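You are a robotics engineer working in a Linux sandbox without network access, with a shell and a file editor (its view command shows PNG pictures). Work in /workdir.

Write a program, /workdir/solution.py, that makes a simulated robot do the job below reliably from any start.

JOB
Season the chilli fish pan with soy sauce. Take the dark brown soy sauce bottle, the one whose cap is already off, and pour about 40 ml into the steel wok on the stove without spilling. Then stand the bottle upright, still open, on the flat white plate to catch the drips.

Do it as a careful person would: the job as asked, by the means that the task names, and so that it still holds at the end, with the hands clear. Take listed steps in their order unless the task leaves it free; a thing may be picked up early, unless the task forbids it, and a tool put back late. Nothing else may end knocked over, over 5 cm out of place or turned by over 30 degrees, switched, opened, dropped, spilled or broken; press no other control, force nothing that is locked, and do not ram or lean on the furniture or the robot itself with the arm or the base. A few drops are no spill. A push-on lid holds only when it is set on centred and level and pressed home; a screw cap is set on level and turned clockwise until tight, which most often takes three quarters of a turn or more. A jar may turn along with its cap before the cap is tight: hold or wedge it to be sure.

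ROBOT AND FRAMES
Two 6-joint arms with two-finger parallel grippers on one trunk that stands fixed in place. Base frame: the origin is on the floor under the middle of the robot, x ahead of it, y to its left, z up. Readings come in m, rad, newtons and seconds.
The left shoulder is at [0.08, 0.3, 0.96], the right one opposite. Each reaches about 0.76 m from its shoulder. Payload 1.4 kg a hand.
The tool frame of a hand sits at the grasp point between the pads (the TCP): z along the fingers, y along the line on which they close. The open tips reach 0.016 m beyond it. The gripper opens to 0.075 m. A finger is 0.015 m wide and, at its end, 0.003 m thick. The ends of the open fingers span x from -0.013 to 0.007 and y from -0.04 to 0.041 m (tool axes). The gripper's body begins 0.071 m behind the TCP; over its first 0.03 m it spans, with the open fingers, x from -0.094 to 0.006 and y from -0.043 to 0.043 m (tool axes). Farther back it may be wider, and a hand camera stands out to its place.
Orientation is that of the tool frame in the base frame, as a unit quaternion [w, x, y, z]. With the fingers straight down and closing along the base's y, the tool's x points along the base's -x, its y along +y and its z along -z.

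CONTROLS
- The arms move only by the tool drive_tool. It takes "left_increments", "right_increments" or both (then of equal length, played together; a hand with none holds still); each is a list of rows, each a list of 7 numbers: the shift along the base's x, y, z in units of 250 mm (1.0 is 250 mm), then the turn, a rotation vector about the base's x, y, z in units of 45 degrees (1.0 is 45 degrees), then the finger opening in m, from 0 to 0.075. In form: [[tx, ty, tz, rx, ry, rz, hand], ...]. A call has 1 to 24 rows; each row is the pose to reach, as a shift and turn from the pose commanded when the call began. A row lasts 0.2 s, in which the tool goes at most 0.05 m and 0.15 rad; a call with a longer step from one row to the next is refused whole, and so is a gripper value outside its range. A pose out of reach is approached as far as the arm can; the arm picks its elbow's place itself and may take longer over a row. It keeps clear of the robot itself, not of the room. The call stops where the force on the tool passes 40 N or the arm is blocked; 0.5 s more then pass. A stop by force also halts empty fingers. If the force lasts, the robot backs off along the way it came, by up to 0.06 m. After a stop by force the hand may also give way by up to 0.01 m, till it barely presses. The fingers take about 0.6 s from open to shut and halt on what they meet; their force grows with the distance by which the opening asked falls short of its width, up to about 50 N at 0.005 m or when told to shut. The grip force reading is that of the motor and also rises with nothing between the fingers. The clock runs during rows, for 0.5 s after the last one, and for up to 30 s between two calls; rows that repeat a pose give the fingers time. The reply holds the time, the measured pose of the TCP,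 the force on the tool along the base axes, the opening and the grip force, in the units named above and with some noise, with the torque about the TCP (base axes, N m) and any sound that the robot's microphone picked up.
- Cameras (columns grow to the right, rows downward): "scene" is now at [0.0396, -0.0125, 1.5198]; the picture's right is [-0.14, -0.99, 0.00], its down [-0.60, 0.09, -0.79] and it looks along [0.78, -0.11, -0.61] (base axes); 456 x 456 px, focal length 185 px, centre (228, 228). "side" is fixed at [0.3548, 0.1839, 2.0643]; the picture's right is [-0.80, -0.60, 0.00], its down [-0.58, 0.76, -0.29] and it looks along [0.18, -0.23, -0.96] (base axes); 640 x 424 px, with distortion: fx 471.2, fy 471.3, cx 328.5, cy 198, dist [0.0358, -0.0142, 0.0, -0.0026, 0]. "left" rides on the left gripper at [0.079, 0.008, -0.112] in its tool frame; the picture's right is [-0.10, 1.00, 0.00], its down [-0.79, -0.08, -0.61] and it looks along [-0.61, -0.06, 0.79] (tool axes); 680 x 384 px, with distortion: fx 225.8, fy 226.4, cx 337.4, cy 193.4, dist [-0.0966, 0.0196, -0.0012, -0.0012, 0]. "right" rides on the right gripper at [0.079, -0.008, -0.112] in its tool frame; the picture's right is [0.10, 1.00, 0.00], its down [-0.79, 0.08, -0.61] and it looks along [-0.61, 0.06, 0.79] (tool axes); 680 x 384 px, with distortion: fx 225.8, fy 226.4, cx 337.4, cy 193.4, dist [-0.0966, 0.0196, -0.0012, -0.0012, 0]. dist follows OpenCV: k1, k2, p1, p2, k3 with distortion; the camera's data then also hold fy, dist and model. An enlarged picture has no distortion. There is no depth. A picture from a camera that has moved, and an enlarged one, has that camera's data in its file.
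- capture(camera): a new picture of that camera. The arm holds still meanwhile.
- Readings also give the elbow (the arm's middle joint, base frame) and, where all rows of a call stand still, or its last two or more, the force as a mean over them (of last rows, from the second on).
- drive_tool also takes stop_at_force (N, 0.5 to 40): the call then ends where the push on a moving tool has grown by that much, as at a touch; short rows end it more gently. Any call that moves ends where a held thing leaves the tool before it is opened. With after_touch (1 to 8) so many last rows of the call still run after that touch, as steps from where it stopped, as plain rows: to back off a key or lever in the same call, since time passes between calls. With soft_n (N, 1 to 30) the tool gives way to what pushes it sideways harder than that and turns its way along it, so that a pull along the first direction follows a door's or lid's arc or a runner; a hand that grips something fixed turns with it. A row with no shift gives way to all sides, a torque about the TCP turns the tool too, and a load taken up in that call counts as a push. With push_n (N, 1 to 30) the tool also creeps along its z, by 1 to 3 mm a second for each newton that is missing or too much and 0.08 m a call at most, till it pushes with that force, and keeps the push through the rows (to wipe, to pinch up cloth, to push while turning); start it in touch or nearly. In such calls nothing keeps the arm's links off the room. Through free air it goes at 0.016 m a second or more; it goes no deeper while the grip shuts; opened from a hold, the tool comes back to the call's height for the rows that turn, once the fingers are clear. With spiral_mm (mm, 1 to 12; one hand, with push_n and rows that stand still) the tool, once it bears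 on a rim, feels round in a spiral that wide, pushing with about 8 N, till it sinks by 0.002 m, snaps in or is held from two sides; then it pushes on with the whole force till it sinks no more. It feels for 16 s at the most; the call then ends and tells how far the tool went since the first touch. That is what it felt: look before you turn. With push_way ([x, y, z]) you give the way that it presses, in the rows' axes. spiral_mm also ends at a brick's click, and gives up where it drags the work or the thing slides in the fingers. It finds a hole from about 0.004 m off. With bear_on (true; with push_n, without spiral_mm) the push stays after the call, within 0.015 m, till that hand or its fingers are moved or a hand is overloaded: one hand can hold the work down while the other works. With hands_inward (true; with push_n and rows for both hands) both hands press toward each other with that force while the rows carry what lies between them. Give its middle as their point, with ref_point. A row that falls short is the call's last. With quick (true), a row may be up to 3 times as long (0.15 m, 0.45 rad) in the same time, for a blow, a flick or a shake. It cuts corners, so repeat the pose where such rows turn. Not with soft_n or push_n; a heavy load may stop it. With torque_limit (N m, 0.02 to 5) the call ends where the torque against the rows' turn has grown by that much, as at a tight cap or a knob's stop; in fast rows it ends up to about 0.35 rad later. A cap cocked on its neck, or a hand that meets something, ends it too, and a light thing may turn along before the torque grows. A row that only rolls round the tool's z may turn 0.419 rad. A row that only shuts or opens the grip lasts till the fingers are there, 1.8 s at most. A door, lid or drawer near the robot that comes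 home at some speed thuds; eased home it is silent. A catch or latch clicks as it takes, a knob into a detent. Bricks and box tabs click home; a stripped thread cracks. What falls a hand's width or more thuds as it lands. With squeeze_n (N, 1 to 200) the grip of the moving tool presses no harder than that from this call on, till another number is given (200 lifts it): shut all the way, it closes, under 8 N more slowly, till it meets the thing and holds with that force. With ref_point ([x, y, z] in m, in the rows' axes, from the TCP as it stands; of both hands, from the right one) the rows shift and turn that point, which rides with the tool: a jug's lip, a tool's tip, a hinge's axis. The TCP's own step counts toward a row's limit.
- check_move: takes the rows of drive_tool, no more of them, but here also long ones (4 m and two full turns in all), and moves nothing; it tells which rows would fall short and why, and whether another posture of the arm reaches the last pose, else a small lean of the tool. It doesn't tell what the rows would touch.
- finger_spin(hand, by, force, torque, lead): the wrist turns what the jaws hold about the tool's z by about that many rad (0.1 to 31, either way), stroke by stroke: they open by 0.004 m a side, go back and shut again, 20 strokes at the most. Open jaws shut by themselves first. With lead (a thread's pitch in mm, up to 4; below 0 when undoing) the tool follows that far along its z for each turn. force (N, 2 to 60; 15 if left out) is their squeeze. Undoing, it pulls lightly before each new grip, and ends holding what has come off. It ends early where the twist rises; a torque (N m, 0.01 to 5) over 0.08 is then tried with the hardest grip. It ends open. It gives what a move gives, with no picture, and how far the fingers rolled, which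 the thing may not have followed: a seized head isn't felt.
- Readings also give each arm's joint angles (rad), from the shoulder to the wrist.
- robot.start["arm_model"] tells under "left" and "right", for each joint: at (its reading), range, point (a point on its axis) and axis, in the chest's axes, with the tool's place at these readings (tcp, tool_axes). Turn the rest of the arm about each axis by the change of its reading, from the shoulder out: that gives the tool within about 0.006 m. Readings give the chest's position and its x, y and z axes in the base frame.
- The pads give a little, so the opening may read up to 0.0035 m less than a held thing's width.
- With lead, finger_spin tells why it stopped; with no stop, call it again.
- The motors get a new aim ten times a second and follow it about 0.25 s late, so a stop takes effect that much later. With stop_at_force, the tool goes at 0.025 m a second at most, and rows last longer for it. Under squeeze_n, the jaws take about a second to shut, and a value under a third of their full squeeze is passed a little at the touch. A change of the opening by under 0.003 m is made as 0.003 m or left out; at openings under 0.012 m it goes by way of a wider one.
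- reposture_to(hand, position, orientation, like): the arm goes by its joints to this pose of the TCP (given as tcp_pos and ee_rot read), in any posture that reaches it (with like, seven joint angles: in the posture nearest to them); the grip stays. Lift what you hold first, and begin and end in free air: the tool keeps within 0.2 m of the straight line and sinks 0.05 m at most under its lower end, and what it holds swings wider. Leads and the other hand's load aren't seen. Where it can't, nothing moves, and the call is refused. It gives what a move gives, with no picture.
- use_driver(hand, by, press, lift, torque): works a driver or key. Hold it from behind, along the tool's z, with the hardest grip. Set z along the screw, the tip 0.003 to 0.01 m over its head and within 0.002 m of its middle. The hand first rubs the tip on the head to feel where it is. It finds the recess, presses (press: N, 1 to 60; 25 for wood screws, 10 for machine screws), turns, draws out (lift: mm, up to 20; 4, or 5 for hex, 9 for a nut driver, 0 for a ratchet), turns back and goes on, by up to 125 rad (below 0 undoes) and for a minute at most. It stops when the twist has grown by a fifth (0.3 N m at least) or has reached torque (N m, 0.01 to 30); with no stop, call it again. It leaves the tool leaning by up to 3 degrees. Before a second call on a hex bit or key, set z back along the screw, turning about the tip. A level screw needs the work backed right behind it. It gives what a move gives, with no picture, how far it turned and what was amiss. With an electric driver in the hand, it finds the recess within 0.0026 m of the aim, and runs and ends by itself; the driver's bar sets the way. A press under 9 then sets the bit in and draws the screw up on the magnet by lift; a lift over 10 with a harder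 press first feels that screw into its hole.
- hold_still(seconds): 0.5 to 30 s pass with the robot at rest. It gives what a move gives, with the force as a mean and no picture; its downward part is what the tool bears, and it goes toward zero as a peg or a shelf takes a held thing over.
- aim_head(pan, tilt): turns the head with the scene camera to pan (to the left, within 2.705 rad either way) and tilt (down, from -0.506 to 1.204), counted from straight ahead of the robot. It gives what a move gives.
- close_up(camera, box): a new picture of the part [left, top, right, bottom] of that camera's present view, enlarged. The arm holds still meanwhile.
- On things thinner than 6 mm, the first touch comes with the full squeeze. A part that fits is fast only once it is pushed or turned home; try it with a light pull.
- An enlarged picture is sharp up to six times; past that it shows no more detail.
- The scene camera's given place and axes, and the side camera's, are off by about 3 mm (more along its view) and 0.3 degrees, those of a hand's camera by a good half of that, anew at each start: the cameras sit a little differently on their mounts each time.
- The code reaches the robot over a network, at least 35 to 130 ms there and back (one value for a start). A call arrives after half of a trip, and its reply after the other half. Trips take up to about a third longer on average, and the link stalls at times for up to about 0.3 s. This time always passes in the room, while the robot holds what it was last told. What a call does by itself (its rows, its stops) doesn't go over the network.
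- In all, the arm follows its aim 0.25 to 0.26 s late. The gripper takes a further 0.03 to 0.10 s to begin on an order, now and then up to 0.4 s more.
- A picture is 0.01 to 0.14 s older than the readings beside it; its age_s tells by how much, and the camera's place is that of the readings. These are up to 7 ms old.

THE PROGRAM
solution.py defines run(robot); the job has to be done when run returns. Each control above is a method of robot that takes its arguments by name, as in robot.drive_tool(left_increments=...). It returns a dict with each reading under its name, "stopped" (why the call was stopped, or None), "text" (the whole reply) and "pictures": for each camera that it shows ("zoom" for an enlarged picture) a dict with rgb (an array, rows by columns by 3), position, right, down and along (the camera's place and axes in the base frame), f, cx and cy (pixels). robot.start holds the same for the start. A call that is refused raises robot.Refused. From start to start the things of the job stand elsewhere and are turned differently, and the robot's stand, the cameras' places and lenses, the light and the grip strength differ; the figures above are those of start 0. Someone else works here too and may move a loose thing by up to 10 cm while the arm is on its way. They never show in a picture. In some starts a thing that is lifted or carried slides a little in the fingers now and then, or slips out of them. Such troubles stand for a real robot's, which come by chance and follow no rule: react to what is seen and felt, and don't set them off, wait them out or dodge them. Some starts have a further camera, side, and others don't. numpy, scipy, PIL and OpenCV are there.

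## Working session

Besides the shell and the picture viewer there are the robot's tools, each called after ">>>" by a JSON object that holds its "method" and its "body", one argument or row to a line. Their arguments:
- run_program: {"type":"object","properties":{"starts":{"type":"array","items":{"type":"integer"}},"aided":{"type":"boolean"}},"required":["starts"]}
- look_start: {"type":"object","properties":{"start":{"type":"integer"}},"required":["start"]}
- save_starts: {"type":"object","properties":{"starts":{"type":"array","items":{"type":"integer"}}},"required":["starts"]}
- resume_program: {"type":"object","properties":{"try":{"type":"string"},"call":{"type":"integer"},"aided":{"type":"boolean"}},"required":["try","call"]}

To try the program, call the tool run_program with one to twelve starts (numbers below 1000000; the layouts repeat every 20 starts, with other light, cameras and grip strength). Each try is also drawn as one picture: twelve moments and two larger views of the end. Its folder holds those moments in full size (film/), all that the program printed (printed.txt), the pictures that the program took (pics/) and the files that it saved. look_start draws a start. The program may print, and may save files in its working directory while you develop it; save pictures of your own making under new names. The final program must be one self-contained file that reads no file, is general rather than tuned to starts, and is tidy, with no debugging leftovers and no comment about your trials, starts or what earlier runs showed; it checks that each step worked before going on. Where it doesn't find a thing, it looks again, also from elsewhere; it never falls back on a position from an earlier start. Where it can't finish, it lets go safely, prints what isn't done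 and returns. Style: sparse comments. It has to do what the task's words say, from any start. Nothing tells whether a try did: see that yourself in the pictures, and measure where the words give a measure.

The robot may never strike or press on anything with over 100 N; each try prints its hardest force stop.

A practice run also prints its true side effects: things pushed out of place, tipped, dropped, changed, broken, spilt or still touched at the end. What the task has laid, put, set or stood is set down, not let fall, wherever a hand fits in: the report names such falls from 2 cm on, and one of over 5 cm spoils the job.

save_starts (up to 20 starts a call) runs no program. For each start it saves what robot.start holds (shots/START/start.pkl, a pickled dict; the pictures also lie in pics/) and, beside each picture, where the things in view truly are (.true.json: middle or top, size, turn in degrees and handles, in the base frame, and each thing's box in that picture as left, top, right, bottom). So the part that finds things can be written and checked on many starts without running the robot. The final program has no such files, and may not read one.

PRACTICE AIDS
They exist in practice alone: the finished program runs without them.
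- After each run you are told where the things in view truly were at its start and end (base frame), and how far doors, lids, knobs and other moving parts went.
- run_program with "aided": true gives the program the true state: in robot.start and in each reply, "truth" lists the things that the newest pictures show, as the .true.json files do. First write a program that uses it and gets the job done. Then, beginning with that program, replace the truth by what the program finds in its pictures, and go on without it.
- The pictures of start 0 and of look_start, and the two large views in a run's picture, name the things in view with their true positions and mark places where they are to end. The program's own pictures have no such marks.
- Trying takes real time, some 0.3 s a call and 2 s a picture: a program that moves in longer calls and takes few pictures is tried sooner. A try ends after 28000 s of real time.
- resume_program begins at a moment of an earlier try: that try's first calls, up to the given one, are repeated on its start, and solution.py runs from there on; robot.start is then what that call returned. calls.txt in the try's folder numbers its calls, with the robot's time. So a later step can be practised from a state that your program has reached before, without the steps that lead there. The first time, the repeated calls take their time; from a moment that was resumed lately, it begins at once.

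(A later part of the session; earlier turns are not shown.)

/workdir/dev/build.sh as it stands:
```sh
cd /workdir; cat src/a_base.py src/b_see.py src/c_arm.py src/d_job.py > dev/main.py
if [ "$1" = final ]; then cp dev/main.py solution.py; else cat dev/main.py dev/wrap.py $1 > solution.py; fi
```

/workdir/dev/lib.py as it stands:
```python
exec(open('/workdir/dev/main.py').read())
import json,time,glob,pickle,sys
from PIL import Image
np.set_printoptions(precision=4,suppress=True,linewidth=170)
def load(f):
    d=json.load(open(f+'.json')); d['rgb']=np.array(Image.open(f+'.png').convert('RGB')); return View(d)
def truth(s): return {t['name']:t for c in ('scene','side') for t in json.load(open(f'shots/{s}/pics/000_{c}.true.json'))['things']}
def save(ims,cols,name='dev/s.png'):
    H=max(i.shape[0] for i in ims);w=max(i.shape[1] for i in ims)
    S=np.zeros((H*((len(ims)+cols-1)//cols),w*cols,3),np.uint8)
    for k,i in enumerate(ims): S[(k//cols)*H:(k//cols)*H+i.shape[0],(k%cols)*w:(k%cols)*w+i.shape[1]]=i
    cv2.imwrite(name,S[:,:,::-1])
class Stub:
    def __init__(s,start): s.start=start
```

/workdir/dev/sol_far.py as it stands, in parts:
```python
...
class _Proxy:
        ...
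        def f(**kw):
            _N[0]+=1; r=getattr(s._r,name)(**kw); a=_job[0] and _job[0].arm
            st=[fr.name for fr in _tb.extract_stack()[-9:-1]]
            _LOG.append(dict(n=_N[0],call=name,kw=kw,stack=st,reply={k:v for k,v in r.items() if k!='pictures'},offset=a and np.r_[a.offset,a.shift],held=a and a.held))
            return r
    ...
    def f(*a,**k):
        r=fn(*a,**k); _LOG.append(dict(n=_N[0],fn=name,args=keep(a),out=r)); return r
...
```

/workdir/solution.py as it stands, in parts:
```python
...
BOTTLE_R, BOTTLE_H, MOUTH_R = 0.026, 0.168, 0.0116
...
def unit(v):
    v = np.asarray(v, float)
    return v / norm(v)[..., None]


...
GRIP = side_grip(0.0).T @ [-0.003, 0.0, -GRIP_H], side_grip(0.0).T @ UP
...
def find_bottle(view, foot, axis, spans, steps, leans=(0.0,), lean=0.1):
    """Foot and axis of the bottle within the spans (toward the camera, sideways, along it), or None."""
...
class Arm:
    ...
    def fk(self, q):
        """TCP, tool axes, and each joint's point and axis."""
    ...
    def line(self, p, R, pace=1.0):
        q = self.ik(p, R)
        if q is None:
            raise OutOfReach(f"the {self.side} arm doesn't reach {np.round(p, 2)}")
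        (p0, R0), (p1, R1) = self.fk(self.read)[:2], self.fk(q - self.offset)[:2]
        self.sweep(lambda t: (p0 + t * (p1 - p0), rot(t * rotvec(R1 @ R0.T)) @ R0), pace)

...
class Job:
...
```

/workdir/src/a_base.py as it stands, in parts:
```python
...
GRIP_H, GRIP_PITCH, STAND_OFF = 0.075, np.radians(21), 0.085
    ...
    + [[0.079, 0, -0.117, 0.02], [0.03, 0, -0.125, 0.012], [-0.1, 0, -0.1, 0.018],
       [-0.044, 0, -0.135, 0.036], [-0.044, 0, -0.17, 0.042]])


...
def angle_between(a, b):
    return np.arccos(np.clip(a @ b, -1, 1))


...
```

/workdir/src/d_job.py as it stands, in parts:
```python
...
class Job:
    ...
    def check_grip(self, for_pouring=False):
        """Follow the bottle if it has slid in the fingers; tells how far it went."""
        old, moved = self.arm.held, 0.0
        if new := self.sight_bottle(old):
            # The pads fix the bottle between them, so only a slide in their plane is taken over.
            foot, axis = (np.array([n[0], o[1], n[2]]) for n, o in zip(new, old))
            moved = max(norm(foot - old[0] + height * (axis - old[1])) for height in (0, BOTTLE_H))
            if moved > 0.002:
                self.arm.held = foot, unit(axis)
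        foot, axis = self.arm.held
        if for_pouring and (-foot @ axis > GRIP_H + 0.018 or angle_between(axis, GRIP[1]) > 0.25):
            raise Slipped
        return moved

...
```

```bash
cd /workdir && cat > dev/t50.py <<'E'
exec(open('dev/lib.py').read())
from multiprocessing import Pool
def one(f):
    s=-1 if 'left' in f else 1
    C=Rotation.from_matrix(np.column_stack([[0.1*s,1,0],[-0.79,0.08*s,-0.61],[-0.61,0.06*s,0.79]])).as_matrix()
    v=load(f[:-4]); v.pos=np.array([0.079,-0.008*s,-0.112]); v.axes=C
    p=find_bottle(v,*GRIP,(0.035,0.042,0.045),(0.005,0.0035,0.0013),(-0.1,-0.033,0.033,0.1))
    if p is None: return f[-13:]+' none'
    lip=p[0]+BOTTLE_H*p[1]
    edge=unit(np.array([-0.087,0,0.081]))
    return '%s grip_h %.1f pitch %.1f lip %s clear %.1f'%(f[-13:],-1000*p[0]@p[1],np.degrees(np.arcsin(-p[1][2])),np.round(lip*1000,1),1000*(lip-[-0.013,0,0.016])@edge)
for a in sys.argv[2:]:
    d=glob.glob('runs/'+a)[0]; print(d)
    fs=sorted(glob.glob(d+'/pics/*_left.png')+glob.glob(d+'/pics/*_right.png'))[2:2+int(sys.argv[1])]
    with Pool(4) as P:
        for l in P.map(one,fs): print(' ',l)
E
python dev/t50.py 11 031_start153 029_start138 030_start140; python dev/t50.py 24 029_start137; sed -n 1,45p runs/031_start153/calls.txt | tr '\n' ';'; sed -n 765,795p solution.py; sed -n 1068,1129p solution.py
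```

```text
runs/031_start153
  /018_left.png none
  /020_left.png none
  /022_left.png grip_h 94.2 pitch 20.5 lip [-80.7  -0.2   5.2] clear 42.2
  /024_left.png grip_h 76.9 pitch 20.2 lip [-84.2   1.1 -34.9] clear 17.4
  /027_left.png grip_h 76.1 pitch 20.8 lip [-84.3  -3.4 -36.7] clear 16.3
  /029_left.png grip_h 75.7 pitch 22.0 lip [-83.3  -2.  -40.4] clear 13.0
  /035_left.png grip_h 74.8 pitch 21.8 lip [-80.7  -1.6 -49.2] clear 5.1
  /040_left.png grip_h 74.9 pitch 21.5 lip [-80.8  -1.4 -48.8] clear 5.4
  /042_left.png grip_h 74.9 pitch 21.6 lip [-80.8  -1.4 -48.9] clear 5.4
  /047_left.png grip_h 74.9 pitch 21.6 lip [-80.8  -1.4 -48.9] clear 5.4
  /051_left.png grip_h 74.9 pitch 21.6 lip [-80.8  -1.4 -49. ] clear 5.3
runs/029_start138
  /018_left.png none
  /020_left.png grip_h 87.4 pitch 19.6 lip [-87.6   0.7   5.5] clear 47.4
  /022_left.png grip_h 67.0 pitch 21.5 lip [-93.9   1.  -37. ] clear 23.1
  /024_left.png grip_h 80.0 pitch 19.9 lip [-81.1   1.2 -34.7] clear 15.3
  /027_left.png grip_h 80.0 pitch 19.9 lip [-81.    1.8 -34.9] clear 15.1
  /029_left.png grip_h 79.6 pitch 21.0 lip [-80.6   2.5 -36.5] clear 13.7
  /035_left.png grip_h 79.4 pitch 22.9 lip [-78.6   1.1 -41.6] clear 8.7
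  /037_left.png grip_h 79.3 pitch 23.0 lip [-78.5   1.3 -41.9] clear 8.5
  /042_left.png grip_h 79.3 pitch 22.9 lip [-78.6   2.1 -41.7] clear 8.7
  /046_left.png grip_h 79.6 pitch 22.4 lip [-78.8   1.6 -40.8] clear 9.5
  /051_left.png grip_h 79.4 pitch 22.8 lip [-78.7   2.  -41.4] clear 9.0
runs/030_start140
  018_right.png none
  020_right.png grip_h 84.1 pitch 22.9 lip [-92.2   2.1   2.6] clear 48.9
  022_right.png grip_h 76.9 pitch 20.8 lip [-83.2  -0.1 -37.6] clear 14.8
  025_right.png grip_h 76.0 pitch 21.4 lip [-83.4   1.2 -39.4] clear 13.8
  027_right.png grip_h 75.7 pitch 22.1 lip [-83.2  -0.5 -40.6] clear 12.8
  034_right.png grip_h 76.5 pitch 21.8 lip [-81.7  -0.2 -42. ] clear 10.8
  036_right.png grip_h 76.5 pitch 21.8 lip [-81.7  -0.  -42.1] clear 10.7
  040_right.png grip_h 76.5 pitch 21.8 lip [-81.7  -0.1 -42. ] clear 10.8
  045_right.png grip_h 76.6 pitch 21.5 lip [-81.8   0.3 -41.6] clear 11.1
  049_right.png grip_h 76.5 pitch 21.7 lip [-81.8   0.3 -41.8] clear 11.0
  054_right.png grip_h 76.4 pitch 22.0 lip [-81.7   0.2 -42.4] clear 10.5
runs/029_start137
  018_right.png none
  020_right.png grip_h 83.3 pitch 22.2 lip [-93.   -4.8   3.7] clear 50.2
  022_right.png grip_h 75.2 pitch 21.8 lip [-85.2   1.4 -36.9] clear 16.8
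  024_right.png grip_h 76.8 pitch 21.5 lip [-83.4  -1.1 -37.1] clear 15.4
  027_right.png none
  061_right.png none
  063_right.png none
  065_right.png grip_h 76.8 pitch 21.9 lip [-83.8   1.6 -36. ] clear 16.4
  067_right.png grip_h 76.3 pitch 22.6 lip [-83.4  -3.7 -38.1] clear 14.6
  070_right.png none
  095_right.png none
  097_right.png grip_h 81.5 pitch 21.8 lip [-94.8  -1.4   4.2] clear 51.8
  100_right.png grip_h 75.7 pitch 22.0 lip [-84.3   0.4 -37.9] clear 15.4
  102_right.png grip_h 75.9 pitch 22.3 lip [-83.8  -0.5 -38.4] clear 14.7
  104_right.png grip_h 76.5 pitch 20.6 lip [-84.3  -0.5 -35.8] clear 16.9
  114_right.png grip_h 81.9 pitch 23.4 lip [-76.   -1.1 -41.3] clear 7.0
  122_right.png grip_h 81.7 pitch 23.6 lip [-75.8  -1.1 -41.9] clear 6.5
  124_right.png grip_h 81.7 pitch 23.7 lip [-75.8  -1.1 -41.9] clear 6.5
  128_right.png grip_h 81.7 pitch 23.6 lip [-75.8  -1.1 -41.9] clear 6.5
  133_right.png grip_h 81.8 pitch 23.5 lip [-75.9  -0.9 -41.5] clear 6.8
  137_right.png grip_h 81.8 pitch 23.5 lip [-75.9  -0.9 -41.6] clear 6.8
  142_right.png grip_h 81.7 pitch 23.7 lip [-75.8  -0.8 -41.9] clear 6.5
  146_right.png grip_h 81.8 pitch 23.6 lip [-75.9  -0.7 -41.8] clear 6.6
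  152_right.png grip_h 81.7 pitch 23.7 lip [-75.8  -0.8 -42. ] clear 6.4
1 0.1 s capture;2 0.3 s close_up;3 0.6 s capture;4 0.8 s close_up;5 0.9 s capture;6 1.0 s close_up;7 5.2 s drive_tool;8 10.6 s drive_tool;9 10.6 s close_up;10 10.7 s close_up;11 13.2 s drive_tool;12 13.3 s close_up;13 14.7 s drive_tool;14 14.7 s close_up;15 16.9 s drive_tool;16 17.0 s capture;17 18.3 s drive_tool;18 18.3 s capture;19 19.5 s drive_tool;20 19.6 s capture;21 20.8 s drive_tool;22 20.8 s capture;23 22.6 s drive_tool;24 22.6 s capture;25 25.4 s drive_tool;26 25.5 s capture;27 31.4 s drive_tool;28 33.6 s drive_tool;29 34.9 s hold_still;30 35.0 s close_up;31 35.0 s capture;32 37.8 s drive_tool;33 39.1 s hold_still;34 39.2 s close_up;35 39.3 s capture;36 40.6 s hold_still;37 40.7 s capture;38 40.8 s close_up;39 41.7 s drive_tool;40 43.1 s hold_still;41 43.1 s capture;42 43.2 s close_up;43 44.2 s drive_tool;44 45.5 s hold_still;45 45.6 s capture;        self.arm = self.bottle = self.plate = self.wok = None
        self.full, self.poured, self.on_plate = None, 0.0, False

    def run(self):
        self.survey()
        for _ in range(8):
            self.use(self.best_arm(self.wok.centre))
            try:
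                self.pick_up()
                if self.poured < ENOUGH_ML:
                    self.pour()
                if self.plate_is_next():
                    self.stand_on_plate()
            except Slipped:
                print("The bottle slid in the fingers; taking it anew.")
            except OutOfReach:
                if self.best_arm(self.wok.centre) is self.arm:
                    raise
            self.put_back()
            self.bottle = self.find(self.eyes.bottle, self.bottle, "the bottle standing")
            self.plate = self.find(self.eyes.plate, self.plate, "the plate")
            self.on_plate = self.lies_on_plate(self.bottle)
            if self.on_plate and self.poured >= ENOUGH_ML:
                return
        raise Failed("the bottle doesn't stay in the fingers")

    def find(self, finder, near, name):
        """Look for a thing; if it doesn't show, swing the raised arm aside and look again."""
        found = finder(near)
        for swing in (0.3, -0.3) if self.arm else ():
            if found is None:
        """Lower the bottle till the hand stops following, then let go and draw back."""
        arm, stalls = self.arm, 0
        self.check_grip()
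        foot = arm.placed(arm.held)[0]
        if foot[2] < spot[2] + 0.015:
            arm.line(*upright_pose(arm.held, at_height(foot, spot[2] + 0.015), azimuth), 0.3)
        arm.line(*upright_pose(arm.held, spot + 0.015 * UP, azimuth), 0.3)
        for _ in range(30):
            height = arm.placed(arm.held)[0][2]
            arm.line(*upright_pose(arm.held, at_height(spot, height - 0.003), azimuth))
            lower = arm.placed(arm.held)[0][2]
            stalls = stalls + 1 if height - lower < 0.001 else 0
            if stalls >= (3 if lower < spot[2] + 0.01 else 5) or lower < spot[2] - 0.02:
                break
        self.bottle, self.on_plate = spot, self.lies_on_plate(spot)
        self.let_go()

    def put_back(self, plate_will_do=True):
        """Stand the bottle, however it hangs, where it came from or on the plate, and clear the hand."""
        arm = self.arm
        while arm.held:
            try:
                if norm((arm.placed(arm.held)[0] - self.bottle)[:2]) < 0.035:
                    self.set_down(self.bottle, arm.heading())
                elif plate_will_do and (self.plate_is_next() or self.plate_covers(self.bottle)):
                    self.stand_on_plate()
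                else:
                    self.set_down(self.bottle, self.hover(self.bottle))
            except Slipped:
                continue
        if arm.opening < OPEN:
            self.let_go()

    def plate_is_next(self):
        return self.poured >= ENOUGH_ML and self.best_arm() is self.arm

    def lies_on_plate(self, spot):
        return norm((spot - self.plate)[:2]) < FLAT_R - BOTTLE_R + 0.01

    def plate_covers(self, spot):
        self.plate = self.find(self.eyes.plate, self.plate, "the plate")
        return norm((self.plate - spot)[:2]) < PLATE_R + 0.04

    def give_up(self):
        """Leave the bottle standing and the hand clear."""
        for plate_will_do in (True, False) if self.arm else ():
            try:
                self.put_back(plate_will_do)
                return self.rise()
            except (Failed, self.robot.Refused) as trouble:
                print(f"Trouble in standing the bottle down: {trouble}.")


def run(robot):
    job = Job(robot)
    try:
        job.run()
        print("Done: the bottle stands open on the plate.")
    except (Failed, robot.Refused) as trouble:
        job.give_up()
        print(f"Not done: {trouble}. Poured {job.poured:.0f} of {DOSE_ML:.0f} ml;",
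              "the bottle is on the plate." if job.on_plate else "the bottle is not on the plate.")
```

```bash
cd /workdir && python - <<'E'
p='src/a_base.py'; s=open(p).read()
old='''       [-0.044, 0, -0.135, 0.036], [-0.044, 0, -0.17, 0.042]])
'''
assert old in s
s=s.replace(old,old+'''# The fingers' edge that faces the bottle's neck: a point on it and its outward normal, in tool axes.
FINGER_EDGE = np.array([[-0.013, 0.0, 0.016], [-0.732, 0.0, 0.681]])
''')
open(p,'w').write(s)
p='src/d_job.py'; s=open(p).read()
old='''        if for_pouring and (-foot @ axis > GRIP_H + 0.018 or angle_between(axis, GRIP[1]) > 0.25):
'''
assert old in s
s=s.replace(old,'''        # A lip too near the lower finger would pour onto it.
        lip_room = (foot + BOTTLE_H * axis - FINGER_EDGE[0]) @ FINGER_EDGE[1]
        if for_pouring and (lip_room < 0.008 or -foot @ axis > GRIP_H + 0.018 or angle_between(axis, GRIP[1]) > 0.25):
''')
open(p,'w').write(s)
E
sh dev/build.sh final; diff solution.py dev/solution_v22.py; awk 'length>120' solution.py; python -c "
exec(open('solution.py').read()); print((GRIP[0]+BOTTLE_H*GRIP[1]-FINGER_EDGE[0])@FINGER_EDGE[1])"; cp solution.py dev/solution_v23.py; md5sum solution.py
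```

```text
32,33d31
< # The fingers' edge that faces the bottle's neck: a point on it and its outward normal, in tool axes.
< FINGER_EDGE = np.array([[-0.013, 0.0, 0.016], [-0.732, 0.0, 0.681]])
941,943c939
<         # A lip too near the lower finger would pour onto it.
<         lip_room = (foot + BOTTLE_H * axis - FINGER_EDGE[0]) @ FINGER_EDGE[1]
<         if for_pouring and (lip_room < 0.008 or -foot @ axis > GRIP_H + 0.018 or angle_between(axis, GRIP[1]) > 0.25):
---
>         if for_pouring and (-foot @ axis > GRIP_H + 0.018 or angle_between(axis, GRIP[1]) > 0.25):
0.017751622937135746
4f7bcf9101bf04242a7455dbea79fe33  solution.py
```

>>> {"method": "run_program", "body": {
  "starts": [153,137]
}}

```text
start 153: the program ran to its end; ended at 128 s after 157 calls; force stops 0; side effects: none; picture: runs/032_start153/film.png
truly, at the start (base frame, m): soy sauce bottle middle [0.43, 0.14, 0.994], turned -84.0 degrees; steel kadai middle [0.672, -0.11, 1.076], turned -89.0 degrees; serving plate middle [0.6, 0.15, 0.92], turned -90.0 degrees; back left burner knob middle [0.522, -0.255, 0.954], turned to 0.0 degrees (shut 0.0, open 170.0); back right burner knob middle [0.522, -0.388, 0.954], turned to 0.0 degrees (shut 0.0, open 170.0); bottle cap middle [0.5, 0.45, 0.918], turned -90.0 degrees; front left burner knob middle [0.522, -0.122, 0.954], turned to 0.0 degrees (shut 0.0, open 170.0); tablespoon middle [0.48, 0.65, 0.919], turned -90.0 degrees; front right burner knob middle [0.522, -0.521, 0.954], turned to 0.0 degrees (shut 0.0, open 170.0); igniter button middle [0.54, -0.057, 0.951], slid to -0.0 (shut 0.0, open 0.006); pan support middle [0.667, -0.425, 1.012], turned -41.0 degrees; small burner head middle [0.667, -0.425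, 1.008], turned -40.0 degrees; steel skimmer middle [0.608, -0.165, 1.103], turned -142.0 degrees; top drawer unit drawer middle [0.562, 0.385, 0.779], slid to 0.0 (shut 0.0, open 0.475); pan support middle [0.672, -0.11, 1.012], turned -43.0 degrees; large burner head middle [0.672, -0.11, 1.008], turned -15.0 degrees
truly, at the end (base frame, m): soy sauce bottle middle [0.6, 0.146, 1.0], turned -86.0 degrees; steel kadai middle [0.672, -0.11, 1.076], turned -89.0 degrees; serving plate middle [0.6, 0.15, 0.92], turned -90.0 degrees; back left burner knob middle [0.522, -0.255, 0.954], turned to 0.0 degrees (shut 0.0, open 170.0); back right burner knob middle [0.522, -0.388, 0.954], turned to 0.0 degrees (shut 0.0, open 170.0); front left burner knob middle [0.522, -0.122, 0.954], turned to 0.0 degrees (shut 0.0, open 170.0); front right burner knob middle [0.522, -0.521, 0.954], turned to 0.0 degrees (shut 0.0, open 170.0); igniter button middle [0.54, -0.057, 0.951], slid to -0.0 (shut 0.0, open 0.006); pan support middle [0.667, -0.425, 1.012], turned -41.0 degrees; small burner head middle [0.667, -0.425, 1.008], turned -40.0 degrees; steel skimmer middle [0.608, -0.165, 1.103], turned -142.0 degrees; pan support middle [0.672, -0.11, 1.012], turned -43.0 degrees; large burner head middle [0.672, -0.11, 1.008], turned -15.0 degrees
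truly, parts that move: back left burner knob turns from 0 (shut) to 170 (open) degrees: 0 at the start, 0 to 0 on the way, 0 at the end; back right burner knob turns from 0 (shut) to 170 (open) degrees: 0 at the start, 0 to 0 on the way, 0 at the end; front left burner knob turns from 0 (shut) to 170 (open) degrees: 0 at the start, 0 to 0 on the way, 0 at the end; front right burner knob turns from 0 (shut) to 170 (open) degrees: 0 at the start, 0 to 0 on the way, 0 at the end; igniter button slides from 0 (shut) to 6 (open) mm: -0 at the start, -0 to -0 on the way, -0 at the end; top drawer unit drawer slides from 0 (shut) to 475 (open) mm: 0 at the start, 0 to 0 on the way, 0 at the end
Poured 42 of 116 ml.
Done: the bottle stands open on the plate.

start 137: the program ran to its end; ended at 125 s after 156 calls; force stops 0; side effects: none; picture: runs/032_start137/film.png
truly, at the start (base frame, m): soy sauce bottle middle [0.465, -0.095, 0.994], turned 169.0 degrees; steel kadai middle [0.503, -0.518, 1.076], turned -134.0 degrees; serving plate middle [0.636, -0.283, 0.92], turned -135.0 degrees; front left burner knob middle [0.389, -0.42, 0.954], turned to 0.0 degrees (shut 0.0, open 170.0); igniter button middle [0.448, -0.387, 0.951], slid to -0.0 (shut 0.0, open 0.006); back left burner knob middle [0.295, -0.514, 0.954], turned to 0.0 degrees (shut 0.0, open 170.0); pan support middle [0.503, -0.518, 1.012], turned -88.0 degrees; steel skimmer middle [0.419, -0.511, 1.103], turned 173.0 degrees; back right burner knob middle [0.201, -0.608, 0.954], turned to 0.0 degrees (shut 0.0, open 170.0)
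truly, at the end (base frame, m): soy sauce bottle middle [0.64, -0.277, 1.0], turned 117.0 degrees; steel kadai middle [0.503, -0.518, 1.076], turned -134.0 degrees; serving plate middle [0.636, -0.283, 0.92], turned -135.0 degrees; front left burner knob middle [0.389, -0.42, 0.954], turned to 0.0 degrees (shut 0.0, open 170.0); igniter button middle [0.448, -0.387, 0.951], slid to -0.0 (shut 0.0, open 0.006); steel skimmer middle [0.419, -0.511, 1.103], turned 173.0 degrees; back left burner knob middle [0.295, -0.514, 0.954], turned to 0.0 degrees (shut 0.0, open 170.0); pan support middle [0.503, -0.518, 1.012], turned -88.0 degrees; back right burner knob middle [0.201, -0.608, 0.954], turned to 0.0 degrees (shut 0.0, open 170.0)
truly, parts that move: front left burner knob turns from 0 (shut) to 170 (open) degrees: 0 at the start, 0 to 0 on the way, 0 at the end; igniter button slides from 0 (shut) to 6 (open) mm: -0 at the start, -0 to -0 on the way, -0 at the end; back left burner knob turns from 0 (shut) to 170 (open) degrees: 0 at the start, 0 to 0 on the way, 0 at the end; back right burner knob turns from 0 (shut) to 170 (open) degrees: 0 at the start, 0 to 0 on the way, 0 at the end; top drawer unit drawer slides from 0 (shut) to 475 (open) mm: 0 at the start, 0 to 0 on the way, 0 at the end
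Poured 41 of 99 ml.
Done: the bottle stands open on the plate.
```

```bash
cd /workdir && cat > dev/x_deep.py <<'E'

_grasp, _n = Job.grasp, [0]
def _deep(self):
    _n[0] += 1
    if _n[0] == 1:
        p, R = self.arm.fk(self.arm.q)[:2]
        self.arm.line(p + 0.012 * R[:, 2], R, 0.6)
    held = _grasp(self)
    if held:
        print("lip room mm", round(1000 * (held[0] + BOTTLE_H * held[1] - FINGER_EDGE[0]) @ FINGER_EDGE[1], 1))
    return held
Job.grasp = _deep
E
cat dev/solution_v23.py dev/x_deep.py > solution.py
```

```text
(no output)
```

>>> {"method": "run_program", "body": {
  "starts": [13],
  "aided": true
}}

```text
start 13: the program ran to its end; ended at 179 s after 203 calls; force stops 0; side effects: none; picture: runs/033_start13/film.png
truly, at the start (base frame, m): soy sauce bottle middle [0.43, 0.14, 0.994], turned -84.0 degrees; steel kadai middle [0.672, -0.11, 1.076], turned -89.0 degrees; serving plate middle [0.6, 0.15, 0.92], turned -90.0 degrees; back left burner knob middle [0.522, -0.255, 0.954], turned to 0.0 degrees (shut 0.0, open 170.0); back right burner knob middle [0.522, -0.388, 0.954], turned to 0.0 degrees (shut 0.0, open 170.0); bottle cap middle [0.5, 0.45, 0.918], turned -90.0 degrees; front left burner knob middle [0.522, -0.122, 0.954], turned to 0.0 degrees (shut 0.0, open 170.0); tablespoon middle [0.48, 0.65, 0.919], turned -90.0 degrees; front right burner knob middle [0.522, -0.521, 0.954], turned to 0.0 degrees (shut 0.0, open 170.0); igniter button middle [0.54, -0.057, 0.951], slid to -0.0 (shut 0.0, open 0.006); pan support middle [0.667, -0.425, 1.012], turned -41.0 degrees; small burner head middle [0.667, -0.425, 1.008], turned -40.0 degrees; steel skimmer middle [0.608, -0.165, 1.103], turned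 -142.0 degrees; top drawer unit drawer middle [0.562, 0.385, 0.779], slid to 0.0 (shut 0.0, open 0.475); pan support middle [0.672, -0.11, 1.012], turned -43.0 degrees; large burner head middle [0.672, -0.11, 1.008], turned -15.0 degrees
truly, at the end (base frame, m): soy sauce bottle middle [0.601, 0.145, 1.0], turned -77.0 degrees; steel kadai middle [0.672, -0.11, 1.076], turned -89.0 degrees; serving plate middle [0.6, 0.15, 0.92], turned -90.0 degrees; back left burner knob middle [0.522, -0.255, 0.954], turned to 0.0 degrees (shut 0.0, open 170.0); back right burner knob middle [0.522, -0.388, 0.954], turned to 0.0 degrees (shut 0.0, open 170.0); front left burner knob middle [0.522, -0.122, 0.954], turned to 0.0 degrees (shut 0.0, open 170.0); front right burner knob middle [0.522, -0.521, 0.954], turned to 0.0 degrees (shut 0.0, open 170.0); igniter button middle [0.54, -0.057, 0.951], slid to -0.0 (shut 0.0, open 0.006); pan support middle [0.667, -0.425, 1.012], turned -41.0 degrees; small burner head middle [0.667, -0.425, 1.008], turned -40.0 degrees; steel skimmer middle [0.608, -0.165, 1.103], turned -142.0 degrees; pan support middle [0.672, -0.11, 1.012], turned -43.0 degrees; large burner head middle [0.672, -0.11, 1.008], turned -15.0 degrees
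truly, parts that move: back left burner knob turns from 0 (shut) to 170 (open) degrees: 0 at the start, 0 to 0 on the way, 0 at the end; back right burner knob turns from 0 (shut) to 170 (open) degrees: 0 at the start, 0 to 0 on the way, 0 at the end; front left burner knob turns from 0 (shut) to 170 (open) degrees: 0 at the start, 0 to 0 on the way, 0 at the end; front right burner knob turns from 0 (shut) to 170 (open) degrees: 0 at the start, 0 to 0 on the way, 0 at the end; igniter button slides from 0 (shut) to 6 (open) mm: -0 at the start, -0 to -0 on the way, -0 at the end; top drawer unit drawer slides from 0 (shut) to 475 (open) mm: 0 at the start, 0 to 0 on the way, 0 at the end
lip room mm 9.7
The bottle slid in the fingers; taking it anew.
lip room mm 16.5
Poured 39 of 101 ml.
Done: the bottle stands open on the plate.
```

```bash
cd /workdir && sh dev/build.sh final && md5sum solution.py dev/solution_v23.py
```

```text
4f7bcf9101bf04242a7455dbea79fe33  solution.py
4f7bcf9101bf04242a7455dbea79fe33  dev/solution_v23.py
```

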